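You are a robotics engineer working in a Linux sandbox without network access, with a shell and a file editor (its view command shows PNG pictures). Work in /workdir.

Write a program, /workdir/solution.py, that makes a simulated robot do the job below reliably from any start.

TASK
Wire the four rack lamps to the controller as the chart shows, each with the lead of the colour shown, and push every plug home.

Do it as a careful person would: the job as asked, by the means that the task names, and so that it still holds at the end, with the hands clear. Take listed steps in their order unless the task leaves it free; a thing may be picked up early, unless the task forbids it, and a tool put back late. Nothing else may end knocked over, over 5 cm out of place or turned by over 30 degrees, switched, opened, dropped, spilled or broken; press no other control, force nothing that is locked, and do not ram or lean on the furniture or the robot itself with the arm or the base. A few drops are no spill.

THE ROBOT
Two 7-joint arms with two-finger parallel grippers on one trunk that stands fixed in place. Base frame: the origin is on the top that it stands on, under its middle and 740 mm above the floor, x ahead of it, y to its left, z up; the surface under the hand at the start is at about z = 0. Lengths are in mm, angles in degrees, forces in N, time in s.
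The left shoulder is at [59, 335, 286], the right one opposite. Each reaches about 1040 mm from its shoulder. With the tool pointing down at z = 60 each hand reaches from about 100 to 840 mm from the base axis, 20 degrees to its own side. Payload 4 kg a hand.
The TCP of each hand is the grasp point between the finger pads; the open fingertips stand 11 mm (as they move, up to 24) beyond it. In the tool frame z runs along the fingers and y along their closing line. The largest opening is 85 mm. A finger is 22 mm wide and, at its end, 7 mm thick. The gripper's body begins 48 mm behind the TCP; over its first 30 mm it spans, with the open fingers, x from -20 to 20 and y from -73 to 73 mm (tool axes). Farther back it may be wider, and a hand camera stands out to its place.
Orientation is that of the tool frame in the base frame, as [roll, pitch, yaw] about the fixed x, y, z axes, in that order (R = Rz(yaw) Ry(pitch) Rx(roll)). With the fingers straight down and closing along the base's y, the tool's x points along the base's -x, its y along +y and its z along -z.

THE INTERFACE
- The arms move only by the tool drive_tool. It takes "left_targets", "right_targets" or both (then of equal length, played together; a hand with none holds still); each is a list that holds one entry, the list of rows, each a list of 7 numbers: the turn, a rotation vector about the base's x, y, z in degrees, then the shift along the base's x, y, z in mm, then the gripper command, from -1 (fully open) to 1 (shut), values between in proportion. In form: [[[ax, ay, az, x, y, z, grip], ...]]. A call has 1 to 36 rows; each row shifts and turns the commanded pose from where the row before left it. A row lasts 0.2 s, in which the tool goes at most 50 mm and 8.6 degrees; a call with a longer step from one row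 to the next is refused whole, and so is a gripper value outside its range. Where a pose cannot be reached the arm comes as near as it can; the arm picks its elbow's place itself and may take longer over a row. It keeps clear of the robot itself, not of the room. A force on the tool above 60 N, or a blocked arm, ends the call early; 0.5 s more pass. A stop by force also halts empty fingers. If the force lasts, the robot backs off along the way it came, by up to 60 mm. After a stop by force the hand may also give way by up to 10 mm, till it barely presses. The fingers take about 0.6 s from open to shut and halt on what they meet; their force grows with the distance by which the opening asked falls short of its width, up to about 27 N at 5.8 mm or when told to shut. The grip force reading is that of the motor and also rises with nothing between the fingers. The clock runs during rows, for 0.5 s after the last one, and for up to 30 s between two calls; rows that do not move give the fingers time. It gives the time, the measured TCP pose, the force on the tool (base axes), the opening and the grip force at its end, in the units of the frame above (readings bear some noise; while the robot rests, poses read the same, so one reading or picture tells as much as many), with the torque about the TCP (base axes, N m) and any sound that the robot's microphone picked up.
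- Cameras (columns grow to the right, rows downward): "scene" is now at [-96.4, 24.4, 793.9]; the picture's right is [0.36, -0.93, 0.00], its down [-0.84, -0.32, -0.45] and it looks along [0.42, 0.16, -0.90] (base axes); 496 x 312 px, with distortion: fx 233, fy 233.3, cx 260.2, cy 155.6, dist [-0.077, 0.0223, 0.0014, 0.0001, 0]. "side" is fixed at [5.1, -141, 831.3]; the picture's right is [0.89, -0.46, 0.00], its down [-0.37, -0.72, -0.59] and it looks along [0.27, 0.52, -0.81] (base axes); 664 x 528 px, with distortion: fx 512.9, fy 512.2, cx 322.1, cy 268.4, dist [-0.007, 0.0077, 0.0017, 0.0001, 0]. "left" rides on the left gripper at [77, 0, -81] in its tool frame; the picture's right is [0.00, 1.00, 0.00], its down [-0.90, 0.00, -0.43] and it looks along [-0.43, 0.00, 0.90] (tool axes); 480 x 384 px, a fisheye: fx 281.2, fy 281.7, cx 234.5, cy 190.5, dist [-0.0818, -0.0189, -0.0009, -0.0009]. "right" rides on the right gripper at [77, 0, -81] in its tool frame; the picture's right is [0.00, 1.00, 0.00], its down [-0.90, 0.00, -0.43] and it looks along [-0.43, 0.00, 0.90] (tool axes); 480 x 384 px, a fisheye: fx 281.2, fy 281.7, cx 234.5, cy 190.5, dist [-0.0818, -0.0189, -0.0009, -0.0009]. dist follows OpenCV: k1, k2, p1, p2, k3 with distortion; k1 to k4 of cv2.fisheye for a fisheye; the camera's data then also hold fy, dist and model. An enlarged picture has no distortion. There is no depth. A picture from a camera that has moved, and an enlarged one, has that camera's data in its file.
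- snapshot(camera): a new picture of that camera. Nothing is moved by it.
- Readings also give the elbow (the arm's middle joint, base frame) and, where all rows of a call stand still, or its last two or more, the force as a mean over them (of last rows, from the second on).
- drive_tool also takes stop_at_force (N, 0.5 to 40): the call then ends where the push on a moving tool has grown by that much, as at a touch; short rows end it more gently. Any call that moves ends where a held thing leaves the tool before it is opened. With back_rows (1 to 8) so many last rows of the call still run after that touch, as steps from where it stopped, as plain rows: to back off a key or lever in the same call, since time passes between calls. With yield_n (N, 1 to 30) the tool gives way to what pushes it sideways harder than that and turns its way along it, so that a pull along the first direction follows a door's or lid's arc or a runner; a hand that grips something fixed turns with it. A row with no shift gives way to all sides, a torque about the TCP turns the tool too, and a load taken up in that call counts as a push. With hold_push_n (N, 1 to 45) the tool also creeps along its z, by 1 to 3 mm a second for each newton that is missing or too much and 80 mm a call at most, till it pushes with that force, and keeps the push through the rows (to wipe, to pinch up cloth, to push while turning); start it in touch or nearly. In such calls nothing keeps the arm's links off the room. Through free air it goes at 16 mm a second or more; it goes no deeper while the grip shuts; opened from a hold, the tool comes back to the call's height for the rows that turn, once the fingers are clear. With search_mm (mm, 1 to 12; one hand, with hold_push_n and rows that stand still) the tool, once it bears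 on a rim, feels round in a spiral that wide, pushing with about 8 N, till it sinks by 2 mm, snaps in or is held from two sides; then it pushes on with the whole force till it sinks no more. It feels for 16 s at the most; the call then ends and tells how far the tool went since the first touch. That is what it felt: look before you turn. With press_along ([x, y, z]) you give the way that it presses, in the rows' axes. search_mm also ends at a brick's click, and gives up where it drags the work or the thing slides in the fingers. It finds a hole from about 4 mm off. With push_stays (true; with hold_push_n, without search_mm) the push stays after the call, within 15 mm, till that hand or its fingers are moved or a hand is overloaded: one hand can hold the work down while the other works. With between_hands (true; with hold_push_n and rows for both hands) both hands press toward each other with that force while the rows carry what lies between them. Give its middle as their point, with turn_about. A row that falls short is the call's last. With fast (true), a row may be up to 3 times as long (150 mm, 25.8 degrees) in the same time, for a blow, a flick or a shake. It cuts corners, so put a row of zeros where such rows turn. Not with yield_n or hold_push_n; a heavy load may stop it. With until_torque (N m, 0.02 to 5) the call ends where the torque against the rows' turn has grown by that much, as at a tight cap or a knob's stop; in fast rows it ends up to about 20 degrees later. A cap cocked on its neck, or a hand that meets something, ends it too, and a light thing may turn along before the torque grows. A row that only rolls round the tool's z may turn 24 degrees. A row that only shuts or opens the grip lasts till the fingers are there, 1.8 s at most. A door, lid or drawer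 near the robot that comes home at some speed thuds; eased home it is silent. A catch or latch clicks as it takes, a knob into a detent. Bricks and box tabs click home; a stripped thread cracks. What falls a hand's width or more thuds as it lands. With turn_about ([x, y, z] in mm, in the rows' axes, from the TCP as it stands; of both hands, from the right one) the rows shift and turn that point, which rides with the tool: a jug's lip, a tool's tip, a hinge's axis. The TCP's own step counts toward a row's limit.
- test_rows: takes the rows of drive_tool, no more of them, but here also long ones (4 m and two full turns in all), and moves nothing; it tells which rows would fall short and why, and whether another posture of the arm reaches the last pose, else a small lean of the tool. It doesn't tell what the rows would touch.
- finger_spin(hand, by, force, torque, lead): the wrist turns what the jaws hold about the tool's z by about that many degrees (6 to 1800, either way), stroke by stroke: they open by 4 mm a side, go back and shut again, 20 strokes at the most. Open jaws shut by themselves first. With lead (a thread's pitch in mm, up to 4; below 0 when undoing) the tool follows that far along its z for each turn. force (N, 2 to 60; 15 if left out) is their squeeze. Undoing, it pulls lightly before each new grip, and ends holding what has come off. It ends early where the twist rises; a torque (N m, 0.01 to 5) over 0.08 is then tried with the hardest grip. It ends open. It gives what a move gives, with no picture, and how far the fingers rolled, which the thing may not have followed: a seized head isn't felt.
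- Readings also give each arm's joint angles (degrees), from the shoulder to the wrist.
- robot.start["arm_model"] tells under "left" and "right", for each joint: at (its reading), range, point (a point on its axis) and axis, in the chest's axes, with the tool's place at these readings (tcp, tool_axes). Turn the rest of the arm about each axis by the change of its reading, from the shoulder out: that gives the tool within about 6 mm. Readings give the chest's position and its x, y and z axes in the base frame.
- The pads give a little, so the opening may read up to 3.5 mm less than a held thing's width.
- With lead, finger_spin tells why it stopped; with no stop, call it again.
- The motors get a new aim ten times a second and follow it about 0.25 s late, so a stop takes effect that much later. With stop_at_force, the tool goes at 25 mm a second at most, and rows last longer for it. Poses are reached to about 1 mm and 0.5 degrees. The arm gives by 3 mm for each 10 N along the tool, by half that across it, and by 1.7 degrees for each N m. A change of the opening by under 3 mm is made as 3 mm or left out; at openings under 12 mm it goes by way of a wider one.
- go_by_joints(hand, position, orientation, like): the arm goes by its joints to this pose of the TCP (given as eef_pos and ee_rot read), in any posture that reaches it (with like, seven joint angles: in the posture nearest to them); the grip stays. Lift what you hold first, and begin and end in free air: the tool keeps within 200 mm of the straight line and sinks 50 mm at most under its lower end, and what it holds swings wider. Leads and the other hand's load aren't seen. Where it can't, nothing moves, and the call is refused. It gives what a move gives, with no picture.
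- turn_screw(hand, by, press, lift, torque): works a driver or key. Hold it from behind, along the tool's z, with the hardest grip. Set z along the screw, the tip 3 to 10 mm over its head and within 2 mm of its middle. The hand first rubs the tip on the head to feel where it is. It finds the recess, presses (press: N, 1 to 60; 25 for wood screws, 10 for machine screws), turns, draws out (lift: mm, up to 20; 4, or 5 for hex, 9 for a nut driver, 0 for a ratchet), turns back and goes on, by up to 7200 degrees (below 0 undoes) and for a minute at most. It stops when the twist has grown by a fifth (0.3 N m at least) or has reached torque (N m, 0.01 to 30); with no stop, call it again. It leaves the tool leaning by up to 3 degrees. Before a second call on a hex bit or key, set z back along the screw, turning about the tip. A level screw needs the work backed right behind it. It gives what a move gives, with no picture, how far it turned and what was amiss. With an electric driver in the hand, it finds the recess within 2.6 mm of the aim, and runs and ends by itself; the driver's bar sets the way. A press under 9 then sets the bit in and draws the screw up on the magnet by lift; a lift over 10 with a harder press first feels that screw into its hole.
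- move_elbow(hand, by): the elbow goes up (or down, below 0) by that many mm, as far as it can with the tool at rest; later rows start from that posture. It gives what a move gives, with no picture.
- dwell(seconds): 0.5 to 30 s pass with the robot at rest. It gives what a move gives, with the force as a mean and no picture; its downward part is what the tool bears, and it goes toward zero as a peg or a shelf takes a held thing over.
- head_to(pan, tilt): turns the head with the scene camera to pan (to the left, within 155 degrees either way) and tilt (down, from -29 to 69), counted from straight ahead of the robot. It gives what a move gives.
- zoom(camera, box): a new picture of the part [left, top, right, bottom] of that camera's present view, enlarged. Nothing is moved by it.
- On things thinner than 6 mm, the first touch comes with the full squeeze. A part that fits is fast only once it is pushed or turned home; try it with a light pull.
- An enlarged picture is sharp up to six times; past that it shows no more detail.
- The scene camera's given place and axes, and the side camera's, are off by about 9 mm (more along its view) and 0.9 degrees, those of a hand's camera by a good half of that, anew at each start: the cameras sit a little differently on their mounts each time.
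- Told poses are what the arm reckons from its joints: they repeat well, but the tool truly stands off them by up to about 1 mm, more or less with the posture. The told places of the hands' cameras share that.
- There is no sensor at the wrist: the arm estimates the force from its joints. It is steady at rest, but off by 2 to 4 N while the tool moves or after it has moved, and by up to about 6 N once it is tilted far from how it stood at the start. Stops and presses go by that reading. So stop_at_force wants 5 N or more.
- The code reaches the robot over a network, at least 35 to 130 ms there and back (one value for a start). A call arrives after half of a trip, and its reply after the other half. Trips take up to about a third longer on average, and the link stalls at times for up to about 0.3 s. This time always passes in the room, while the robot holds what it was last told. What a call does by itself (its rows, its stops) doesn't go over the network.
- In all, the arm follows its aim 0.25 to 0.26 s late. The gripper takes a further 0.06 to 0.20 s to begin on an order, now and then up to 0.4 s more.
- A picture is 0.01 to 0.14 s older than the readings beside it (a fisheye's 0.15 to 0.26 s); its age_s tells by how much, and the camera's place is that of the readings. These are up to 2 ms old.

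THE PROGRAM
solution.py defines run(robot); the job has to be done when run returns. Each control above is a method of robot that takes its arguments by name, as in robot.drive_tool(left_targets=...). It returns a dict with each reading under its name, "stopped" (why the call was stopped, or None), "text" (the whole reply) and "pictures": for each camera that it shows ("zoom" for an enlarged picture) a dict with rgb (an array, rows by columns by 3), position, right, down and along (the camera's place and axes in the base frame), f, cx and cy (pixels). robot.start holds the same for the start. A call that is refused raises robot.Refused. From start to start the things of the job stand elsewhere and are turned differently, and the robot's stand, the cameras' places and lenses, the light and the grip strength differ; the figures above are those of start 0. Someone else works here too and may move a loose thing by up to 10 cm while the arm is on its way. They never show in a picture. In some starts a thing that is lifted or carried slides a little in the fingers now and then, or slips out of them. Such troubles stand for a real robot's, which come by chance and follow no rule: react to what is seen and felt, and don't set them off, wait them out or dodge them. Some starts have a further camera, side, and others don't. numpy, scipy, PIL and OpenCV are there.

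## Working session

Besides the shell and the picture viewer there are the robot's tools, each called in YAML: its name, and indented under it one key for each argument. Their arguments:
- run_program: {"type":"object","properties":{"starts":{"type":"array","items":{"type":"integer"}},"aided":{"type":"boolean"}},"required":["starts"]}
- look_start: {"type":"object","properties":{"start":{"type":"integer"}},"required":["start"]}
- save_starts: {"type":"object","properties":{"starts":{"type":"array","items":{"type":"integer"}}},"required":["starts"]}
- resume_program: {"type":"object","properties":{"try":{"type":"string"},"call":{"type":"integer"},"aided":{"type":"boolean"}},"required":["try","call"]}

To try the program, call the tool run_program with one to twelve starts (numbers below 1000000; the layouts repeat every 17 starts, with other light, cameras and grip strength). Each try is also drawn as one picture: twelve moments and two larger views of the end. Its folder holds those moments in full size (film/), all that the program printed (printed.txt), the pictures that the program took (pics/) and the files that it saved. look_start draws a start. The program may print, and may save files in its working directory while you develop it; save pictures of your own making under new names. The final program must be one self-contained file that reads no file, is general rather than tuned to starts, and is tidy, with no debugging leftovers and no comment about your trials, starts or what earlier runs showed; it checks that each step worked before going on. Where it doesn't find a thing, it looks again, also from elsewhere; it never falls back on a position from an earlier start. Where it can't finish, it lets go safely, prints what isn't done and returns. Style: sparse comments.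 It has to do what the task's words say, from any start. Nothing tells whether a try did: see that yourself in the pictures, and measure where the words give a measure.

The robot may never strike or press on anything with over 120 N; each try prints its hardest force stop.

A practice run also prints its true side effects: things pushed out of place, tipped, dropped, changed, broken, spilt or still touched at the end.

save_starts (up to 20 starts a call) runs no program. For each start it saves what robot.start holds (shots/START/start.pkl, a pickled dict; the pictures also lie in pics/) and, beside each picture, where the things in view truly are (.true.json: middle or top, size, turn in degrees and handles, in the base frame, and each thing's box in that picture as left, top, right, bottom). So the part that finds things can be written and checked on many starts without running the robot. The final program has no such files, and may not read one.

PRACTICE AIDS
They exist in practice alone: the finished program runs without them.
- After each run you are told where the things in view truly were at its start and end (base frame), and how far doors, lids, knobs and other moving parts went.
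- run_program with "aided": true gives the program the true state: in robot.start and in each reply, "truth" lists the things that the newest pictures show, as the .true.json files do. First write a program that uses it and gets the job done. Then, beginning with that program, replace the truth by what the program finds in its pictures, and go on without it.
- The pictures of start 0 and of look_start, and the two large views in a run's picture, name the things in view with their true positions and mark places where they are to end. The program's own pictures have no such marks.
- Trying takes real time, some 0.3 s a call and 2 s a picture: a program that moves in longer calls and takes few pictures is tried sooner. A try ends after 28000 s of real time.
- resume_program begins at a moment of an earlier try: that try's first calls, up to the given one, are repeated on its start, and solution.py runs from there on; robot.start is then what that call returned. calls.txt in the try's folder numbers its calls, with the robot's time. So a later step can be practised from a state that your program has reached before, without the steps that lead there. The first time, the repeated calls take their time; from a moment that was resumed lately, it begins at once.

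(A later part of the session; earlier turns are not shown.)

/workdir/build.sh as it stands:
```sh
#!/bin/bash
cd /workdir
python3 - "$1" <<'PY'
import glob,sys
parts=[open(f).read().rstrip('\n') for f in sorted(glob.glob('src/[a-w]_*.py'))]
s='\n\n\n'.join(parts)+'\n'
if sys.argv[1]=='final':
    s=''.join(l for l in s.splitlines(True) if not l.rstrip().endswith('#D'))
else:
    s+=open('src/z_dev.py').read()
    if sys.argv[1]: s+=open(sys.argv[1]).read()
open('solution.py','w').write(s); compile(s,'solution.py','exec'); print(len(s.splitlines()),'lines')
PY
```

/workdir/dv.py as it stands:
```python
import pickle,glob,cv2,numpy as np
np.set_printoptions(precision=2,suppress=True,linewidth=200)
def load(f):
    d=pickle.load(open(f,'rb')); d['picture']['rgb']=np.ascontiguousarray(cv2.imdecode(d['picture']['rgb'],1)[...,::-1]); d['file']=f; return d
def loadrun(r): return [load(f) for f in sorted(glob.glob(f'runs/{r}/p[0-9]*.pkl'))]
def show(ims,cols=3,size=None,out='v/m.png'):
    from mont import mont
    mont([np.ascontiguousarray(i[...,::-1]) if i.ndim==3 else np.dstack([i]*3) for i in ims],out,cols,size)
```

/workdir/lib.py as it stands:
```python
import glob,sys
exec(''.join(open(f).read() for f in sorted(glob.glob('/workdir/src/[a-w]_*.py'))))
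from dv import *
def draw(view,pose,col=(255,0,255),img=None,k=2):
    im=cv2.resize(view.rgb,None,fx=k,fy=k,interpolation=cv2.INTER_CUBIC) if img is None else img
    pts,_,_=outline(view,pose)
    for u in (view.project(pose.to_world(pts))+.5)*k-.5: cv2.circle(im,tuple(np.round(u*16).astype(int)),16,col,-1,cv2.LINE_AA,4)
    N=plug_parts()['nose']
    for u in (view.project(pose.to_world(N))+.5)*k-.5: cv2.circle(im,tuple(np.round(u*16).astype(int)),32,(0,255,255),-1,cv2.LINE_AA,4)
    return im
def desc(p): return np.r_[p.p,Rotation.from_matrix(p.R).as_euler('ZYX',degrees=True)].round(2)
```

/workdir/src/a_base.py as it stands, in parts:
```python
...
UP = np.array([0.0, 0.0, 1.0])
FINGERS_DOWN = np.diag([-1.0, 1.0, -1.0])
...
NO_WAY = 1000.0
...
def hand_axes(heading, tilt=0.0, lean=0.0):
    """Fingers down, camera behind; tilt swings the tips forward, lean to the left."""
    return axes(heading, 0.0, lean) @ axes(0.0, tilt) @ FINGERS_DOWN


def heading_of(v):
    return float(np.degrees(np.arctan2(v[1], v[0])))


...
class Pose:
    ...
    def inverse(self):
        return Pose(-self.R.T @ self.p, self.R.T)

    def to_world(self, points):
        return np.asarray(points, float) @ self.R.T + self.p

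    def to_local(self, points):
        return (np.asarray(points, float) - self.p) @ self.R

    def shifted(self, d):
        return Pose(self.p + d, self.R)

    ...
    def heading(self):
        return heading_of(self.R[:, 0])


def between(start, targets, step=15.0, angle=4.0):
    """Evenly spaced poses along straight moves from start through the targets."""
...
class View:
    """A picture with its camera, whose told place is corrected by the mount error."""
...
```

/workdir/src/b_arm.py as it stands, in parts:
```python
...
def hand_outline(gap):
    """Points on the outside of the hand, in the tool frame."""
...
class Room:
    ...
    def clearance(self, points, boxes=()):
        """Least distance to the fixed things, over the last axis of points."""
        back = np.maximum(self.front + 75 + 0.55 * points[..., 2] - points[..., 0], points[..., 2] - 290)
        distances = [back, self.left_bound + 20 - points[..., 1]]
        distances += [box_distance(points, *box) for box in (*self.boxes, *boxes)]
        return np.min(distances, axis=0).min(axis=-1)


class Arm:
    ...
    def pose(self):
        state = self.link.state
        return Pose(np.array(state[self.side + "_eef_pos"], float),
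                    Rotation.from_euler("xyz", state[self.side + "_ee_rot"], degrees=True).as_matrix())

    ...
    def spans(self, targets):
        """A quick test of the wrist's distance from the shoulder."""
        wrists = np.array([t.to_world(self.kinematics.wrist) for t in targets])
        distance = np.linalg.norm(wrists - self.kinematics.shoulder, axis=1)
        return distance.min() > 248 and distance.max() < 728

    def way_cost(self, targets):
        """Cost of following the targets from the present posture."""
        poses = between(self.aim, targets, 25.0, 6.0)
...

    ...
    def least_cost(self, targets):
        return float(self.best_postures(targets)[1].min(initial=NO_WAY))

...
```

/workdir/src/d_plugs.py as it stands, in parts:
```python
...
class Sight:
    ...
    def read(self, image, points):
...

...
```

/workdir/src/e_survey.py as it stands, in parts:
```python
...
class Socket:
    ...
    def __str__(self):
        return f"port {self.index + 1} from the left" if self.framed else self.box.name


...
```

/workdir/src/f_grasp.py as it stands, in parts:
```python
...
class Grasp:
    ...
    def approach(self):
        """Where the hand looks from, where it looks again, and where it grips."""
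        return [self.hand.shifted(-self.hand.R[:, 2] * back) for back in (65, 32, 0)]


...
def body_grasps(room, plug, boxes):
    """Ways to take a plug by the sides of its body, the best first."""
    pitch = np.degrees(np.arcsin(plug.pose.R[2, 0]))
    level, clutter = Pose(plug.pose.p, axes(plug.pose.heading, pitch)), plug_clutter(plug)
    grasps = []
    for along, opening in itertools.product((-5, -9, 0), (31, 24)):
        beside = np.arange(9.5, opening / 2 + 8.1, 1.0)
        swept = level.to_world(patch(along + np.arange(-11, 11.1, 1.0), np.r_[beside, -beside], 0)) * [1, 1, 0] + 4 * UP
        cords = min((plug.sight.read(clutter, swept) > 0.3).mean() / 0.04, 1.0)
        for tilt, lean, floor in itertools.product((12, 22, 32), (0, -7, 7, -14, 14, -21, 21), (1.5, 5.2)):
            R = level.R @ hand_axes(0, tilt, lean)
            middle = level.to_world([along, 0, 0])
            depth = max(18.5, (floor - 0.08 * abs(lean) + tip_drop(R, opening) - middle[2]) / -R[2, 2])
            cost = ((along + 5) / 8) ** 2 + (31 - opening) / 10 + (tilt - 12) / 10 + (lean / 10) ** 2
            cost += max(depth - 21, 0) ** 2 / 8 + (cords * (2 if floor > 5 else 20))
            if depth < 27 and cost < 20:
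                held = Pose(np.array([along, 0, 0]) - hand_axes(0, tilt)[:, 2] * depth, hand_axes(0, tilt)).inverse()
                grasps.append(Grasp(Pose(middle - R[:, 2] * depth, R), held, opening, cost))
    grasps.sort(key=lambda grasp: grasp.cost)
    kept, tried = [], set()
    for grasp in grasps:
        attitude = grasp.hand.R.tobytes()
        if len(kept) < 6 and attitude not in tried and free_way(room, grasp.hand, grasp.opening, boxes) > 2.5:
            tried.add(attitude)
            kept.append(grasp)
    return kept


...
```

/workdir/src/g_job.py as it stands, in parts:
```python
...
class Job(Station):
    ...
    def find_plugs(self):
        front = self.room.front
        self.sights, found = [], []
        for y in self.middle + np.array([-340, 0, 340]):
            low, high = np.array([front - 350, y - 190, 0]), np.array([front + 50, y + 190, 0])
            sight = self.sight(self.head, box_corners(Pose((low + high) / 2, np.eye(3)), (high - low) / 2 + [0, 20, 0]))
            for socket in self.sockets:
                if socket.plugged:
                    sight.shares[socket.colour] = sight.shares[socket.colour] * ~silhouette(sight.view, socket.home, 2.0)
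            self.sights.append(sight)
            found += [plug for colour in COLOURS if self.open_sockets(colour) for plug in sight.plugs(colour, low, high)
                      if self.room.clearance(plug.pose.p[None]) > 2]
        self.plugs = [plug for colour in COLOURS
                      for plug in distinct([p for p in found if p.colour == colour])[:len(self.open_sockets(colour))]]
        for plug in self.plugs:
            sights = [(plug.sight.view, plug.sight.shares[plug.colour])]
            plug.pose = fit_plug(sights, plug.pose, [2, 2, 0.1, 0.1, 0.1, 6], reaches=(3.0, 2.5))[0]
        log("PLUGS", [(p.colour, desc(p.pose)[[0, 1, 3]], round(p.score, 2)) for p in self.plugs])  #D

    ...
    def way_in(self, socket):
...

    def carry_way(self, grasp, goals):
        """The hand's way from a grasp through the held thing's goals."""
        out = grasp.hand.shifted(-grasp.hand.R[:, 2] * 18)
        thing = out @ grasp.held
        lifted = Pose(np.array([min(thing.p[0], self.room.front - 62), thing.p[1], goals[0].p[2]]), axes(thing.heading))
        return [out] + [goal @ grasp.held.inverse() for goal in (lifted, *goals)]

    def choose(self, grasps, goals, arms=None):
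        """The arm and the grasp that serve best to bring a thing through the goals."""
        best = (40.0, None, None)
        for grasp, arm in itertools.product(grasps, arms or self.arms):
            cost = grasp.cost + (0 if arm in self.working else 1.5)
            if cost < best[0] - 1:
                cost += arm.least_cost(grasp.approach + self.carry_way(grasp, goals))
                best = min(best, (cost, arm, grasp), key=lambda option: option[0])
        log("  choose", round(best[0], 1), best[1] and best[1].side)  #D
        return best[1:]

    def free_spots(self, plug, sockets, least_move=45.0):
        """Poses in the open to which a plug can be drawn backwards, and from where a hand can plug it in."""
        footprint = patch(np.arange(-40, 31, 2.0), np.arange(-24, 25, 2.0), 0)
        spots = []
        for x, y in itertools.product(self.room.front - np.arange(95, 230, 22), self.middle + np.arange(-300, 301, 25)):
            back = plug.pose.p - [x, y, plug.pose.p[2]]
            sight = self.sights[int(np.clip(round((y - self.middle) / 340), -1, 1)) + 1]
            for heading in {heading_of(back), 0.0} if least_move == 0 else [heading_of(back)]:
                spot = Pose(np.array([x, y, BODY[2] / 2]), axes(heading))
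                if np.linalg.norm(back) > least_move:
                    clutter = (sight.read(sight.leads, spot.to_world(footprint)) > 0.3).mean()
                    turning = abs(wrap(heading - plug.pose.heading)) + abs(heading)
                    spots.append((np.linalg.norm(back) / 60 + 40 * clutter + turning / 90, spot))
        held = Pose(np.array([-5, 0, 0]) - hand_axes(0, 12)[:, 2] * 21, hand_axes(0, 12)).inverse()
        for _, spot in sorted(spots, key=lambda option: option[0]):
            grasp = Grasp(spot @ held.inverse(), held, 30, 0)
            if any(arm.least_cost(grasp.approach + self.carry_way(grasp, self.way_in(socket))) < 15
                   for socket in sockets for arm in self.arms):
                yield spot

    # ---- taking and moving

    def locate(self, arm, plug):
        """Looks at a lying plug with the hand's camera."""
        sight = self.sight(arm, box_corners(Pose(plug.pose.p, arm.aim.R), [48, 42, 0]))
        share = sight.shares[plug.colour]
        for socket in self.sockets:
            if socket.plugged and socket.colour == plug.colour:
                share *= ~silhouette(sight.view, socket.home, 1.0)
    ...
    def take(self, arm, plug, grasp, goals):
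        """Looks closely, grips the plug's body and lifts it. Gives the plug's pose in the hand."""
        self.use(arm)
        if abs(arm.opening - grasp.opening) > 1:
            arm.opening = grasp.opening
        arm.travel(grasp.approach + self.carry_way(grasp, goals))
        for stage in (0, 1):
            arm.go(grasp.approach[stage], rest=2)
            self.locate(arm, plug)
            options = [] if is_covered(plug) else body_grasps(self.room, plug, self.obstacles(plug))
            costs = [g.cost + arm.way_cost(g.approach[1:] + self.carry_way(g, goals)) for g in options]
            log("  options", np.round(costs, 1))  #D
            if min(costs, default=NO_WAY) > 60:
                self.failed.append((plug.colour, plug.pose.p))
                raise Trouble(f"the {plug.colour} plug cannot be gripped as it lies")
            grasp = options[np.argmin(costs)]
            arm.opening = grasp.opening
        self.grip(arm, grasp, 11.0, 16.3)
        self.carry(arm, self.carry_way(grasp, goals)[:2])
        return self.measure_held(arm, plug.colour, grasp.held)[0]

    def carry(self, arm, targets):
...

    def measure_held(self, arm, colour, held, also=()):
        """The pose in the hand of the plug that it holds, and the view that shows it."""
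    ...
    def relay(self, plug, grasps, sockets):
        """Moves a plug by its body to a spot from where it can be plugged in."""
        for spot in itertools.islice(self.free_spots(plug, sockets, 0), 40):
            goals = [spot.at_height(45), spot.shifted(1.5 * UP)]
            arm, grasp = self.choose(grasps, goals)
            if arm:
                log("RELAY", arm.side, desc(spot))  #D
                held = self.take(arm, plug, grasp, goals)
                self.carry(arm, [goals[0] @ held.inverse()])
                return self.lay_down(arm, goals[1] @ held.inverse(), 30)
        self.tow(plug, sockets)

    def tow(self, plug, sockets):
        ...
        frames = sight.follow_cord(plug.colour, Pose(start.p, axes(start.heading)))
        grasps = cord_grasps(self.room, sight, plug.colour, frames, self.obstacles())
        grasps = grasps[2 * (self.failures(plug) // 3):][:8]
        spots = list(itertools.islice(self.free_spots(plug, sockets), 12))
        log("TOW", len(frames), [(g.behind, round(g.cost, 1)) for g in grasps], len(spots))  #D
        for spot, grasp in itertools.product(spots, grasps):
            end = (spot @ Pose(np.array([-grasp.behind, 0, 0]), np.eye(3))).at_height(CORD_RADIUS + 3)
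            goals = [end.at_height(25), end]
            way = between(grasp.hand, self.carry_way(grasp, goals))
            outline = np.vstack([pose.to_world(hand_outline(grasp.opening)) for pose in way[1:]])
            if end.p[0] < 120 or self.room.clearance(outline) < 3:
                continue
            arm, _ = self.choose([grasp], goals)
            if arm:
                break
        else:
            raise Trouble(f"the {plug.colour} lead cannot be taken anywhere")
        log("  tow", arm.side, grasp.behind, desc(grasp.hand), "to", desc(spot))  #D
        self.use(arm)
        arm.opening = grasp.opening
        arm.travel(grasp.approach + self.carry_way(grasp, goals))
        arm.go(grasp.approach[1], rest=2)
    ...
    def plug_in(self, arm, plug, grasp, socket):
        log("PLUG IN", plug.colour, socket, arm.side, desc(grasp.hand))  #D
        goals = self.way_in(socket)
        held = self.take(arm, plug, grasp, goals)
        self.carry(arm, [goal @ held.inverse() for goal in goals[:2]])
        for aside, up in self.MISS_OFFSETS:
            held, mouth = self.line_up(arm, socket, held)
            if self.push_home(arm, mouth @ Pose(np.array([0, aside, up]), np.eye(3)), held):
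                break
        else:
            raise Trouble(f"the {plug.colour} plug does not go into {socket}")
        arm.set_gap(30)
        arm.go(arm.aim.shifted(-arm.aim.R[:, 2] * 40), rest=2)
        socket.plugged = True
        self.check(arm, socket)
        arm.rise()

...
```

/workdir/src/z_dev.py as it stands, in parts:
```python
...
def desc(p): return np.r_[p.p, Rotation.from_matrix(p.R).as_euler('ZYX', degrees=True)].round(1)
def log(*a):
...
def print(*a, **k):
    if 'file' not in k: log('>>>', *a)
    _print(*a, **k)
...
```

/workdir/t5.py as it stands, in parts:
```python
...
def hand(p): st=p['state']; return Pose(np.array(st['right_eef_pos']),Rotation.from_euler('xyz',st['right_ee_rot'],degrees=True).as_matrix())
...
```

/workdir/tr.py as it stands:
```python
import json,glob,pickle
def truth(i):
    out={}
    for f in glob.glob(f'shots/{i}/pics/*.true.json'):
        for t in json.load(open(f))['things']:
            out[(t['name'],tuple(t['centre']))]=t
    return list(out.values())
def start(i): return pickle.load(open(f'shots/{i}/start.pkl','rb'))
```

```bash
cd /workdir && python3 - <<'EOF'
s=open('src/f_grasp.py').read()
s=s.replace('''        return [self.hand.shifted(-self.hand.R[:, 2] * back) for back in (65, 32, 0)]
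''','''        near = self.hand.shifted(-self.hand.R[:, 2] * 32)
        return [near.shifted(33 * UP), near, self.hand]

    def upright_at(self, pose):
        """The hand, fingers straight down, that has the held thing at this place and heading."""
        R = hand_axes(pose.heading - heading_of(FINGERS_DOWN @ self.held.R[:, 0]))
        return Pose(pose.p - R @ self.held.p, R)


def plug_in_hand(along, tilt, depth):
    R = hand_axes(0, tilt)
    return Pose(np.array([along, 0, 0]) - R[:, 2] * depth, R).inverse()
''')
s=s.replace('''                held = Pose(np.array([along, 0, 0]) - hand_axes(0, tilt)[:, 2] * depth, hand_axes(0, tilt)).inverse()
                grasps.append(Grasp(Pose(middle - R[:, 2] * depth, R), held, opening, cost))''','''                grasps.append(Grasp(Pose(middle - R[:, 2] * depth, R), plug_in_hand(along, tilt, depth), opening, cost))''')
s=s.replace("itertools.product((12, 22, 32), (0, -7","itertools.product((12, 6, 22, 32, -5, -20), (0, -7").replace("(tilt - 12) / 10","abs(tilt - 12) / 8").replace("len(kept) < 6","len(kept) < 24")
open('src/f_grasp.py','w').write(s)
s=open('src/g_job.py').read()
a=s.index("        for plug in self.plugs:\n            sights"); b=s.index('        log("PLUGS"')
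s=s[:a]+s[b:]
a=s.index("    def carry_way("); b=s.index("    def free_spots(")
s=s[:a]+'''    def carry_way(self, grasp, goals):
        """The hand's way from a grasp: out, up, across to the held thing's first goal, and through the others."""
        out = grasp.hand.shifted(-grasp.hand.R[:, 2] * 18)
        thing = out @ grasp.held
        lifted = Pose(np.array([min(thing.p[0], self.room.front - 62), thing.p[1], goals[0].p[2]]), thing.R)
        return [out, grasp.upright_at(lifted), grasp.upright_at(goals[0])] + [g @ grasp.held.inverse() for g in goals[1:]]

    def choose(self, grasps, goals):
        """The arm and the grasp that serve best to bring a thing through the goals."""
        best = (40.0, None, None)
        for grasp, arm in itertools.product(grasps, self.arms):
            cost = grasp.cost + (0 if arm in self.working else 1.5)
            way = self.carry_way(grasp, goals)
            if cost < best[0] - 1 and arm.spans(grasp.approach + way) and self.is_clear(way):
                best = min(best, (cost + arm.least_cost(grasp.approach + way), arm, grasp), key=lambda option: option[0])
        log("  choose", round(best[0], 1), best[1] and best[1].side) if best[1] else 0  #D
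        return best[1:]

    def is_clear(self, way):
        points = [pose.to_world(hand_outline(15)) for pose in between(way[0], way[1:], 25.0, 15.0)]
        return self.room.clearance(np.vstack(points)) > 3

'''+s[b:]
a=s.index("        held = Pose(np.array([-5, 0, 0])"); b=s.index("    # ---- taking and moving")
s=s[:a]+'''        for _, spot in sorted(spots, key=lambda option: option[0]):
            grasps = [Grasp(spot @ held.inverse(), held, 30, 0) for held in (plug_in_hand(-5, t, 21) for t in (12, 6))]
            if any(arm.least_cost(grasp.approach + self.carry_way(grasp, self.way_in(socket))) < 15
                   for grasp in grasps for socket in sockets for arm in self.arms):
                yield spot

'''+s[b:]
s=s.replace('''            way = between(grasp.hand, self.carry_way(grasp, goals))
            outline = np.vstack([pose.to_world(hand_outline(grasp.opening)) for pose in way[1:]])
            if end.p[0] < 120 or self.room.clearance(outline) < 3:
                continue
            arm, _ = self.choose([grasp], goals)
''','''            arm = end.p[0] > 120 and self.choose([grasp], goals)[0]
''')
s=s.replace('''            costs = [g.cost + arm.way_cost(g.approach[1:] + self.carry_way(g, goals)) for g in options]
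            log("  options", np.round(costs, 1))  #D
            if min(costs, default=NO_WAY) > 60:
''','''            best = (60.0, None)
            for option in options:
                way = self.carry_way(option, goals)
                if option.cost < best[0] - 0.5 and arm.spans(option.approach + way) and self.is_clear(way):
                    best = min(best, (option.cost + arm.way_cost(option.approach[1:] + way), option), key=lambda o: o[0])
            log("  options", len(options), round(best[0], 1), best[1] and (round(best[1].cost, 1), desc(best[1].hand)))  #D
            grasp = best[1]
            if not grasp:
''').replace("            grasp = options[np.argmin(costs)]\n","")
s=s.replace('''        if abs(arm.opening - grasp.opening) > 1:
            arm.opening = grasp.opening
''','''        arm.opening = grasp.opening
''')
s=s.replace('''        return self.measure_held(arm, plug.colour, grasp.held)[0]
''','''        grasp.held = self.measure_held(arm, plug.colour, grasp.held)[0]
        self.carry(arm, self.carry_way(grasp, goals)[2:3])
        return grasp.held
''').replace('"""Looks closely, grips the plug\'s body and lifts it. Gives the plug\'s pose in the hand."""','"""Looks closely, grips the plug\'s body and carries it to the first goal. Gives its pose in the hand."""')
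s=s.replace("                self.carry(arm, [goals[0] @ held.inverse()])\n","")
s=s.replace("        self.carry(arm, [goal @ held.inverse() for goal in goals[:2]])\n","        self.carry(arm, [goals[1] @ held.inverse()])\n")
open('src/g_job.py','w').write(s)
EOF
python3 t8.py 2>&1 | sed 's/array//g; s/np.float64//g' | grep -E "==|PLUG IN|RELAY|TOW|tow|TROUB|time" | cut -c1-200 | paste -sd' ' | sed 's/ time \([0-9.]*\)/ t=\1\n/g; s/from the left//g; s/  */ /g'
```

```text
===== 0 PLUG IN red port 1 left [ 268.55 126.14 26.72 -124. 6. 180. ] t=0.3
 PLUG IN yellow port 2 left [ 274.3 315.42 30.16 86.94 11.64 -165.7 ] t=0.2
 PLUG IN blue port 3 right [ 366.69 270.3 30.29 -74.54 5.82 -165.93] t=0.5
 PLUG IN green port 4 left [ 347.24 428.03 26.72 84. 6. -180. ] t=0.6
 ===== 3 PLUG IN red port 1 left [255.17 -80.1 27.46 -60. 12. 180. ] t=0.3
 PLUG IN yellow port 2 right [224.48 94.3 27.46 84. 12. 180. ] t=0.3
 PLUG IN blue port 3 left [ 322.4 14.6 27.46 -116. 12. -180. ] t=0.2
 PLUG IN green port 4 right [369.69 154.21 29.02 106.52 11.91 172.85] t=0.7
 ===== 4 PLUG IN red port 1 left [ 217.31 42.27 26.72 -108. 6. -180. ] t=0.3
 PLUG IN yellow port 2 right [281.24 197.46 30.42 92. 6. 180. ] t=0.2
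 TOW 44 [((92.0), (5.1)), ((92.0), (5.1)), ((212.0), (7.1)), ((212.0), (7.1)), ((200.0), (8.7)), ((200.0), (8.7)), ((248.0), (9.3)), ((224.0), (9.5))] 12 tow left 92.0 [ 392.7 -145.59 25.56 -108. 0. -172. ] to [325.5 -70. 7. 8.31 0. 0. ] t=1.5
 PLUG IN green port 4 right [367.47 188.4 30.29 98.54 5.82 165.93] t=0.6
 ===== 8 PLUG IN red port 1 left [ 271.48 -102.3 27.46 -84. 12. 180. ] t=0.3
 PLUG IN yellow port 2 right [234.17 24.1 27.46 60. 12. 180. ] t=0.3
 PLUG IN blue port 3 left [ 368.77 -159.09 28.28 -107.27 5.96 -172.96] t=0.3
 PLUG IN green port 4 right [321.17 66.34 27.46 92. 12. 180. ] t=0.2
 ===== 12 PLUG IN red port 1 left [ 238.61 -90.89 27.46 -108. 12. -180. ] t=0.2
 PLUG IN yellow port 2 right [239.25 110.62 31.16 116. 12. 180. ] t=0.3
 TOW 44 [((56.0), (3.9)), ((56.0), (3.9)), ((104.0), (4.5)), ((140.0), (4.7)), ((140.0), (4.7)), ((116.0), (4.9)), ((92.0), (5.1)), ((92.0), (5.1))] 12 tow left 56.0 [ 378.93 -134.89 25.56 -122. 0. -172. ] to [303.5 -95. 7. 4.4 0. 0. ] t=1.2
 PLUG IN green port 4 right [357.4 113.4 27.46 116. 12. 180. ] t=0.3
 ===== 13 PLUG IN red port 1 left [226. -29.67 27.46 -68. 12. 180. ] t=0.3
 PLUG IN yellow port 2 right [252.88 59.21 27.46 100. 12. 180. ] t=0.3
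 PLUG IN blue port 3 left [ 381.76 -124.57 31.98 -107.27 5.96 -172.96] t=0.3
 TOW 44 [] 12 TROUBLE the green lead cannot be taken anywhere t=1.5
```

```bash
cd /workdir && ./build.sh
```

```text
1560 lines
```

run_program:
  starts: [3,4,8,12]
  aided: true

```text
start 3: the program ran to its end; ended at 668 s after 460 calls; force stops 0; side effects: none; picture: runs/008_start3/film.png
truly, at the start (base frame, mm): red lead middle [314.0, -222.0, 3.0]; red plug middle [213.0, -92.0, 7.0], turned 30.0 degrees; red plug middle [250.0, -71.0, 7.0], turned 30.0 degrees; yellow lead middle [231.0, 254.0, 4.0]; yellow plug middle [182.0, 100.0, 7.0], turned 168.0 degrees; yellow plug middle [222.0, 88.0, 7.0], turned 173.0 degrees; blue lead middle [225.0, -103.0, 5.0]; blue plug middle [289.0, 45.0, 7.0], turned -30.0 degrees; blue plug middle [325.0, 24.0, 7.0], turned -30.0 degrees; green lead middle [303.0, 290.0, 4.0]; green plug middle [335.0, 129.0, 7.0], turned -169.0 degrees; green plug middle [375.0, 143.0, 7.0], turned -162.0 degrees; wiring chart middle [620.0, 117.0, 133.0], turned -89.0 degrees
truly, at the end (base frame, mm): red lead middle [335.0, 86.0, 35.0]; red plug middle [407.0, 259.0, 45.0], turned -88.0 degrees; red plug middle [407.0, 127.0, 45.0], turned -89.0 degrees; yellow lead middle [295.0, -32.0, 24.0]; yellow plug middle [407.0, 79.0, 45.0], turned -90.0 degrees; yellow plug middle [407.0, -150.0, 45.0], turned -91.0 degrees; blue lead middle [273.0, 209.0, 17.0]; blue plug middle [408.0, 385.0, 45.0], turned -90.0 degrees; blue plug middle [407.0, 31.0, 45.0], turned -90.0 degrees; green lead middle [299.0, -138.0, 23.0]; green plug middle [407.0, -275.0, 45.0], turned -91.0 degrees; green plug middle [407.0, -18.0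, 45.0], turned -88.0 degrees; thumb nut middle [453.0, -374.0, 8.0], turned 0.0 degrees; steel roller middle [311.0, -415.0, 26.0], turned -90.0 degrees; thumb nut middle [443.0, -431.0, 8.0], turned 0.0 degrees; wiring chart middle [620.0, 117.0, 133.0], turned -89.0 degrees
Trying again: the blue plug has slid too far in the fingers.
Trying again: the red plug has slid too far in the fingers.
Trying again: the yellow plug has slid too far in the fingers.

start 4: the program ran to its end; ended at 555 s after 430 calls; force stops 0; side effects: red lead is still touched; picture: runs/008_start4/film.png
truly, at the start (base frame, mm): red lead middle [140.0, -95.0, 3.0]; red plug middle [179.0, 65.0, 7.0], turned -21.0 degrees; red plug middle [219.0, 50.0, 7.0], turned -21.0 degrees; yellow lead middle [261.0, 356.0, 3.0]; yellow plug middle [238.0, 194.0, 7.0], turned 179.0 degrees; yellow plug middle [280.0, 194.0, 7.0], turned 179.0 degrees; blue lead middle [348.0, -208.0, 3.0]; blue plug middle [370.0, -49.0, 7.0], turned -7.0 degrees; blue plug middle [411.0, -54.0, 7.0], turned -7.0 degrees; green lead middle [337.0, 344.0, 3.0]; green plug middle [330.0, 180.0, 7.0], turned -175.0 degrees; green plug middle [372.0, 184.0, 7.0], turned -175.0 degrees; wiring chart middle [603.0, 95.0, 133.0], turned -90.0 degrees
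truly, at the end (base frame, mm): red lead middle [67.0, -33.0, 3.0]; red plug middle [190.0, 71.0, 7.0], turned -50.0 degrees; red plug middle [213.0, 45.0, 7.0], turned -61.0 degrees; yellow lead middle [186.0, 351.0, 4.0]; yellow plug middle [236.0, 193.0, 7.0], turned -163.0 degrees; yellow plug middle [249.0, 213.0, 8.0], turned -136.0 degrees; blue lead middle [123.0, -61.0, 4.0]; blue plug middle [284.0, -71.0, 7.0], turned -100.0 degrees; blue plug middle [248.0, -83.0, 7.0], turned -130.0 degrees; green lead middle [251.0, 116.0, 15.0]; green plug middle [284.0, -38.0, 7.0], turned -154.0 degrees; green plug middle [402.0, 34.0, 45.0], turned -92.0 degrees; wiring chart middle [603.0, 95.0, 133.0], turned -90.0 degrees
e it was going.
Trying again: the right hand did not get where it was going.
Trying again: the right hand did not get where it was going.
Trying again: the right hand did not get where it was going.
Trying again: the right hand did not get where it was going.
Trying again: the right hand did not get where it was going.
Trying again: the right hand did not get where it was going.
Trying again: the right hand did not get where it was going.
Trying again: the right hand did not get where it was going.
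Trying again: the right hand did not get where it was going.
Trying again: the green lead cannot be taken anywhere.
Trying again: the right hand did not get where it was going.
Trying again: the green lead cannot be taken anywhere.
Trying again: the green lead cannot be taken anywhere.
Trying again: the right hand did not get where it was going.
Trying again: the right hand did not get where it was going.
Trying again: the right hand did not get where it was going.
Trying again: the right hand did not get where it was going.
Trying again: the right hand did not get where it was going.
Trying again: the right hand did not get where it was going.
Trying again: the right hand did not get where it was going.
Trying again: the right hand did not get where it was going.
Trying again: the right hand did not get where it was going.
Trying again: the right hand did not get where it was going.
Trying again: the right hand did not get where it was going.
Trying again: the right hand did not get where it was going.
Trying again: the green lead cannot be taken anywhere.
Trying again: the green lead cannot be taken anywhere.
Trying again: the green lead cannot be taken anywhere.
Trying again: the green lead cannot be taken anywhere.
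Trying again: the right hand did not get where it was going.
Trying again: the right hand did not get where it was going.
Trying again: the right hand did not get where it was going.
Trying again: the right hand did not get where it was going.
Trying again: the right hand did not get where it was going.
Not done: no blue plug is home in lamp 1 from the left.
Not done: no red plug is home in lamp 2 from the left.
Not done: no red plug is home in port 1 from the left.
Not done: no yellow plug is home in port 2 from the left.
Not done: no blue plug is home in port 3 from the left.
Not done: no green plug is home in port 4 from the left.
Not done: no yellow plug is home in lamp 3 from the left.
Not done: no green plug is home in lamp 4 from the left.

start 8: the program ran to its end; ended at 664 s after 526 calls; force stops 0; side effects: none; picture: runs/008_start8/film.png
truly, at the start (base frame, mm): red lead middle [258.0, -263.0, 4.0]; red plug middle [231.0, -110.0, 7.0], turned -5.0 degrees; red plug middle [269.0, -92.0, 7.0], turned 5.0 degrees; yellow lead middle [273.0, 172.0, 4.0]; yellow plug middle [184.0, 27.0, 7.0], turned 155.0 degrees; yellow plug middle [229.0, 21.0, 7.0], turned 151.0 degrees; blue lead middle [295.0, -295.0, 5.0]; blue plug middle [331.0, -134.0, 7.0], turned -22.0 degrees; blue plug middle [370.0, -150.0, 7.0], turned -15.0 degrees; green lead middle [271.0, 209.0, 5.0]; green plug middle [280.0, 39.0, 7.0], turned -175.0 degrees; green plug middle [320.0, 59.0, 7.0], turned -176.0 degrees; wiring chart middle [640.0, -23.0, 133.0], turned -88.0 degrees; thumb nut middle [453.0, -424.0, 8.0], turned 0.0 degrees
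truly, at the end (base frame, mm): red lead middle [322.0, 43.0, 28.0]; red plug middle [406.0, 209.0, 45.0], turned -86.0 degrees; red plug middle [407.0, 77.0, 45.0], turned -90.0 degrees; yellow lead middle [324.0, -81.0, 17.0]; yellow plug middle [407.0, 29.0, 45.0], turned -90.0 degrees; yellow plug middle [407.0, -200.0, 45.0], turned -90.0 degrees; blue lead middle [297.0, 122.0, 18.0]; blue plug middle [407.0, 335.0, 45.0], turned -89.0 degrees; blue plug middle [404.0, -21.0, 45.0], turned -84.0 degrees; green lead middle [286.0, 39.0, 5.0]; green plug middle [290.0, -123.0, 8.0], turned -176.0 degrees; green plug middle [308.0, -117.0, 8.0], turned -158.0 degrees; thumb nut middle [453.0, -424.0, 8.0], turned 0.0 degrees; wiring chart middle [640.0, -23.0, 133.0], turned -88.0 degrees; steel roller middle [311.0, -465.0, 26.0], turned -90.0 degrees; thumb nut middle [443.0, -481.0, 8.0], turned 0.0 degrees
Trying again: the fingers met something on their way down.
Trying again: the fingers met something on their way down.
Trying again: the fingers met something on their way down.
Trying again: the fingers met something on their way down.
Trying again: the lead caught on something.
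Trying again: the green lead cannot be taken anywhere.
Trying again: the green lead cannot be taken anywhere.
Trying again: the green lead cannot be taken anywhere.
Trying again: the green lead cannot be taken anywhere.
Trying again: the green lead cannot be taken anywhere.
Trying again: the green lead cannot be taken anywhere.
Trying again: the green lead cannot be taken anywhere.
Trying again: the green lead cannot be taken anywhere.
Trying again: the green lead cannot be taken anywhere.
Trying again: the green lead cannot be taken anywhere.
Trying again: the green lead cannot be taken anywhere.
Trying again: the green lead cannot be taken anywhere.
Trying again: the green lead cannot be taken anywhere.
Trying again: the green lead cannot be taken anywhere.
Trying again: the green lead cannot be taken anywhere.
Trying again: the green lead cannot be taken anywhere.
Trying again: the green lead cannot be taken anywhere.
Trying again: the green lead cannot be taken anywhere.
Trying again: the green lead cannot be taken anywhere.
Trying again: the green lead cannot be taken anywhere.
Trying again: the green lead cannot be taken anywhere.
Trying again: the green lead cannot be taken anywhere.
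Trying again: the green lead cannot be taken anywhere.
Trying again: the green lead cannot be taken anywhere.
Trying again: the green lead cannot be taken anywhere.
Trying again: the green lead cannot be taken anywhere.
Trying again: the green lead cannot be taken anywhere.
Trying again: the green lead cannot be taken anywhere.
Trying again: the green lead cannot be taken anywhere.
Trying again: the green lead cannot be taken anywhere.
Trying again: the green lead cannot be taken anywhere.
Trying again: the green lead cannot be taken anywhere.
Not done: no green plug is home in port 4 from the left.
Not done: no green plug is home in lamp 4 from the left.

start 12: the program ran to its end; ended at 552 s after 404 calls; force stops 0; side effects: red lead is still touched; picture: runs/008_start12/film.png
truly, at the start (base frame, mm): red lead middle [171.0, -229.0, 3.0]; red plug middle [200.0, -68.0, 7.0], turned -18.0 degrees; red plug middle [240.0, -80.0, 7.0], turned -18.0 degrees; yellow lead middle [198.0, 260.0, 4.0]; yellow plug middle [207.0, 96.0, 8.0], turned -2.0 degrees; yellow plug middle [241.0, 109.0, 7.0], turned 23.0 degrees; blue lead middle [307.0, -220.0, 3.0]; blue plug middle [367.0, -67.0, 7.0], turned -29.0 degrees; blue plug middle [404.0, -88.0, 7.0], turned -28.0 degrees; green lead middle [288.0, 250.0, 3.0]; green plug middle [326.0, 89.0, 7.0], turned -167.0 degrees; green plug middle [361.0, 106.0, 7.0], turned -157.0 degrees; wiring chart middle [611.0, 6.0, 133.0], turned -88.0 degrees; thumb nut middle [453.0, -424.0, 8.0], turned 0.0 degrees; steel roller middle [311.0, -465.0, 26.0], turned -90.0 degrees; thumb nut middle [443.0, -481.0, 8.0], turned 0.0 degrees
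truly, at the end (base frame, mm): red lead middle [161.0, -226.0, 3.0]; red plug middle [200.0, -68.0, 7.0], turned -18.0 degrees; red plug middle [239.0, -81.0, 7.0], turned -29.0 degrees; yellow lead middle [318.0, 306.0, 4.0]; yellow plug middle [243.0, 165.0, 7.0], turned -38.0 degrees; yellow plug middle [257.0, 156.0, 7.0], turned -27.0 degrees; blue lead middle [224.0, -252.0, 4.0]; blue plug middle [292.0, -99.0, 7.0], turned -24.0 degrees; blue plug middle [302.0, -116.0, 7.0], turned -35.0 degrees; green lead middle [265.0, 37.0, 9.0]; green plug middle [262.0, -54.0, 7.0], turned -121.0 degrees; green plug middle [407.0, -67.0, 45.0], turned -90.0 degrees; steel roller middle [311.0, -465.0, 26.0], turned -90.0 degrees; red roller middle [311.0, -525.0, 26.0], turned -90.0 degrees; roller cradle middle [311.0, -525.0, 15.0], turned -90.0 degrees; thumb nut middle [453.0, -424.0, 8.0], turned 0.0 degrees
eft hand did not get where it was going.
Trying again: the left hand did not get where it was going.
Trying again: the left hand did not get where it was going.
Trying again: the yellow lead cannot be taken anywhere.
Trying again: the yellow lead cannot be taken anywhere.
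Trying again: the yellow lead cannot be taken anywhere.
Trying again: the yellow lead cannot be taken anywhere.
Trying again: the left hand did not get where it was going.
Trying again: the left hand did not get where it was going.
Trying again: the left hand did not get where it was going.
Trying again: the left hand did not get where it was going.
Trying again: the left hand did not get where it was going.
Trying again: the left hand did not get where it was going.
Trying again: the left hand did not get where it was going.
Trying again: the left hand did not get where it was going.
Trying again: the left hand did not get where it was going.
Trying again: the left hand did not get where it was going.
Trying again: the left hand did not get where it was going.
Trying again: the left hand did not get where it was going.
Trying again: the yellow lead cannot be taken anywhere.
Trying again: the yellow lead cannot be taken anywhere.
Trying again: the yellow lead cannot be taken anywhere.
Trying again: the yellow lead cannot be taken anywhere.
Trying again: the left hand did not get where it was going.
Trying again: the left hand did not get where it was going.
Trying again: the left hand did not get where it was going.
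Trying again: the left hand did not get where it was going.
Trying again: the left hand did not get where it was going.
Trying again: the left hand did not get where it was going.
Trying again: the left hand did not get where it was going.
Trying again: the left hand did not get where it was going.
Trying again: the left hand did not get where it was going.
Trying again: the left hand did not get where it was going.
Trying again: the left hand did not get where it was going.
Trying again: the left hand did not get where it was going.
Trying again: the yellow lead cannot be taken anywhere.
Not done: no blue plug is home in lamp 1 from the left.
Not done: no red plug is home in lamp 2 from the left.
Not done: no red plug is home in port 1 from the left.
Not done: no yellow plug is home in port 2 from the left.
Not done: no blue plug is home in port 3 from the left.
Not done: no yellow plug is home in lamp 3 from the left.
Not done: no green plug is home in lamp 4 from the left.
```

```bash
cd /workdir && sed -i "s/    if 'file' not in k: log('>>>', \*a)/    if 'file' not in k: return log('>>>', *a)/" src/z_dev.py && cat > lg.sh <<'EOF'
#!/bin/bash
# lg.sh run  -> high-level log
sed 's/array//g; s/np.float64//g; s/ from the left//g; s/  */ /g' runs/$1/log.txt | grep -v -E "^ #[0-9]+ (dr|go|zoom|snap|head)[^!]*$" | cut -c1-${2:-220}
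EOF
chmod +x lg.sh; ./lg.sh 008_start3 | grep -v -E "^PLUGS|^LEAD|choose" | awk '/^ push/{printf "%s/%s/%s%s ", $2,$3,$4,(index($0,"snap")?"S":""); p=1; next} p{print ""; p=0} {print}' | grep -v "heard: snap" | head -70
```

```text
SURVEY [('blue', ([421. , 384.1, 44.4])), ('red', ([421.8, 259.7, 44.4])), ('red', ([420.8, 126.7, 44.4])), ('yellow', ([420.8, 78.7, 44.4])), ('blue', ([420.7, 30.7, 44.4])), ('green', ([420.7, -17.3, 44.4])), ('yellow'
PLUG IN green port 4 right [371.9 155.9 29.4 106.5 11.9 172.8]
 locate [374.2 143.5 6.5 -71.4 1.3 0.5] 0.98 1.0
 options 11 4.3 ((1.0), ([370.1, 155.6, 27.3, 108.6, 10.7, 180. ]))
 locate [374.1 143.1 6.4 -71.6 0.4 0.3] 0.97 1.0
 options 11 4.3 ((1.0), ([369.9, 155.6, 27.4, 108.4, 11.6, 180. ]))
 grip gap 15.2 31.8
 held [ 0.1 -0.3 -1.3 -0.2 -0.5 -0.1] 0.9 gap 15.2
 held [ 0.8 0.2 -0.8 0.3 -1.7 0.1] 0.92 gap 15.2
 mouth True [0.06 0.08 0.09]
3/3.2/0.8 6/4.9/3.7 9/7.5/4.0 12/8.6/7.9 15/9.3/11.5 18/10.0/14.2 
21/14.3/13.4S 
 check port 4 [ 1.5 0.8 0.3 -0.1 -0.4 -0.5] 0.95
PLUG IN green lamp 4 right [ 328.3 121.8 26.7 140. 6. -180. ]
 locate [331.8 114.9 6.2 -41. -0.4 -0.4] 0.9 0.85
 options 24 3.2 ((1.7), ([ 323.3, 122.3, 26.8, 139. , 6.4, -180. ]))
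 locate [331.5 115. 6.7 -41. -1.3 -0.3] 0.89 0.83
 options 24 1.9 ((0.8), ([325.8, 120. , 26.9, 139. , 7.3, 180. ]))
 grip gap 15.2 32.3
 held [ 3.8 -0.2 -2.4 -0.4 -0.5 -0.2] 0.95 gap 15.2
 held [ 2.3 -0. -1.8 0.1 -3.9 0. ] 0.98 gap 15.2
 mouth True [-0. -0.08 -0. ]
3/3.3/0.1 6/5.6/1.8 9/6.4/5.2 12/7.5/9.0 15/9.4/11.4 18/9.5/16.4 21/9.5/22.9 24/9.5/25.3 27/11.2/27.5 
30/16.8/22.8S 
 check lamp 4 [ 0.6 -0.2 -0.3 -0.1 0.1 0.2] 1.0
PLUG IN blue port 3 right [ 325.8 16.8 26.7 -124. 6. 180. ]
 locate [325.3 23.9 6.1 57.7 0.3 -0.6] 0.96 1.0
 options 24 2.3 ((0.8), ([ 321.6, 18. , 26.7, -122.3, 5.7, -180. ]))
 locate [325.5 23.8 5.6 57.6 0.6 -0.3] 0.96 1.0
 options 24 2.3 ((0.8), ([ 321.8, 18. , 26.6, -122.4, 5.4, -180. ]))
 grip gap 15.2 32.0
 held [ 1.5 -0. -1.7 0.4 -2.7 -0.2] 0.87 gap 15.2
 held [-0.1 0.2 -0.9 0.2 -6.6 -0.3] 0.94 gap 14.8
 mouth True [-0.03 0.31 -0.04]
3/2.8/0.7 6/4.3/3.4 9/5.5/5.8 12/8.1/6.8 15/8.1/11.9 18/8.3/14.5 21/8.6/18.8 24/8.8/23.5 27/9.0/26.4 
30/15.0/22.0S 
 check port 3 [ 1. 0.5 0.2 -0.3 -0.3 -0. ] 0.89
PLUG IN blue lamp 1 left [ 285.3 38.1 26.7 -140. 6. -180. ]
 locate [286.5 42.3 6.2 38.7 1.7 0. ] 0.96 1.0
 options 24 1.9 ((0.8), ([ 281.5, 38.2, 26.5, -141.3, 4.3, -180. ]))
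 locate [286.7 42. 6.7 38.7 1.7 0. ] 0.97 0.98
 options 24 1.8 ((0.8), ([ 281.6, 38. , 26.5, -141.3, 4.3, 180. ]))
 grip gap 15.2 32.0
 held [ 2.7 -0.2 -2.4 0.3 -5.8 0.2] 0.91 gap 15.2
 held [ 0.3 1. -0.6 0.6 -6.2 -0.1] 0.98 gap 14.8
 held [-0.1 -0.1 -0.2 0.1 -2.6 0.4] 0.98 gap 14.8
 mouth True [0.69 0.51 0.66]
>>> Trying again: the blue plug has slid too far in the fingers.
PLUG IN blue lamp 1 left [ 338.9 378.4 28.7 -132.7 6. 173. ]
 locate [338.4 385. 6. 50.6 0.6 0.6] 0.94 1.0
 options 24 2.3 ((1.3), ([ 336. , 377.9, 28.6, -130.1, 5.3, 173. ]))
 locate [338.1 384.9 6.4 50.8 0.7 1.8] 0.96 1.0
 options 24 2.3 ((1.3), ([ 335.7, 377.8, 28.6, -129.9, 5.3, 173. ]))
 grip gap 15.6 32.1
 held [ 1. -0.5 -1.7 0.5 -0.8 -1. ] 0.94 gap 15.6
 held [ 1.3 0.8 -0.7 0.2 -2.3 -0.8] 0.99 gap 15.6
 mouth True [0.67 0.24 0.89]
3/3.5/-0.5 6/4.8/2.7 9/5.6/7.6 12/5.7/11.9 15/9.5/8.6 18/9.7/13.8 21/10.9/17.6 24/11.5/21.7 
27/16.6/14.4S 
 check lamp 1 [ 2. 0.7 -0. -0.1 -0.2 0.1] 1.0
PLUG IN red port 1 left [251.4 -71.2 30.4 -52. 6. 180. ]
 locate [244.4 -65.2 6. 127.1 3. 0.5] 0.84 0.95
 options 13 4.2 ((3.1), ([248.2, -70.1, 29.9, -52.9, 3. , 180. ]))
 locate [244. -64.7 6.3 127. 3.4 0.3] 0.85 0.95
 options 13 4.1 ((3.1), ([247.6, -69.5, 29.9, -53. , 2.6, 180. ]))
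 grip gap 15.2 31.2
 held [ 1.1 -1. -4.3 0.3 -9. 0.5] 0.88 gap 14.8
 held [ 2.6 1.6 -1.2 0.7 -9.7 0.1] 0.97 gap 15.2
 held [ 0. 0.1 -0. 0.2 -1. 0.3] 0.97 gap 15.2
 mouth True [ 0.42 -0.21 0.34]
```

```bash
cd /workdir && cat > t10.py <<'EOF'
from lib import *
import re,sys
def hand(d):
    st=d['state']; s=d['camera']
    return Pose(np.array(st[s+'_eef_pos']),Rotation.from_euler('xyz',st[s+'_ee_rot'],degrees=True).as_matrix())
def inhand(run):
    out=[]; last=None; col=None; g=None
    for l in open(f'runs/{run}/log.txt'):
        m=re.match(r'\s+#(\d+) zoom',l)
        if m: last=int(m[1])
        if l.startswith(('PLUG IN','LEAD')): col=l.split()[2 if l[0]=='P' else 1]
        if l.startswith('  held'): out.append((last,col))
    return out
if __name__=='__main__':
    ims=[]
    for n,col in inhand('008_start3')[:16:1]:
        d=load(f'runs/008_start3/p{n:03d}.pkl'); v=View(d['picture'],d['err'])
        T=[t for t in d['truth'] if t['name']==col+' plug']; t=min(T,key=lambda t:np.linalg.norm(np.array(t['centre'])-hand(d).p))
        print(n,col,v.size,t['centre'],t['tilt'],t['foot_top_z'],hand(d).to_local(t['centre']))
        ims.append(v.rgb[::-1,::-1])
    show([ims[k] for k in (0,1,2,3,4,5,9,10,11,12,14,15)],6,266)
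EOF
python3 t10.py
```

```text
72 green [480 480] [359.0, 146.0, 75.0] 79 [63.0, 87.0] [-8.93  0.1  23.13]
78 green [480 480] [384.0, -17.0, 45.0] 90 [38.0, 52.0] [-9.14 -0.13 23.47]
108 green [480 480] [332.0, 114.0, 75.0] 83 [65.0, 85.0] [-8.15 -0.47 21.59]
115 green [480 480] [383.0, -274.0, 46.0] 89 [39.0, 54.0] [-7.85  0.19 21.71]
148 blue [480 480] [324.0, 22.0, 75.0] 85 [66.0, 84.0] [-5.07 -0.32 20.  ]
154 blue [480 480] [383.0, 31.0, 46.0] 94 [37.0, 55.0] [-5.59  0.24 20.47]
189 blue [480 480] [287.0, 41.0, 75.0] 86 [66.0, 84.0] [-6.18  0.12 20.18]
196 blue [480 480] [381.0, 386.0, 47.0] 90 [40.0, 54.0] [-4.42  1.46 19.94]
200 blue [480 480] [381.0, 384.0, 48.0] 84 [38.0, 58.0] [-4.49  0.74 20.14]
221 blue [480 480] [339.0, 382.0, 75.0] 85 [64.0, 85.0] [-5.25 -0.07 22.48]
227 blue [480 480] [382.0, 385.0, 45.0] 90 [38.0, 53.0] [-4.05  0.49 23.39]
259 red [480 480] [244.0, -65.0, 73.0] 93 [65.0, 81.0] [-5.61 -0.64 25.68]
265 red [480 480] [385.0, 128.0, 47.0] 92 [39.0, 54.0] [-6.79  0.79 25.56]
269 red [480 480] [383.0, 128.0, 47.0] 82 [36.0, 57.0] [-6.38  1.58 25.71]
289 red [480 480] [279.0, 122.0, 77.0] 84 [67.0, 87.0] [-5.21  0.02 16.71]
294 red [480 480] [382.0, 128.0, 47.0] 88 [39.0, 55.0] [-4.7   0.89 16.49]
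```

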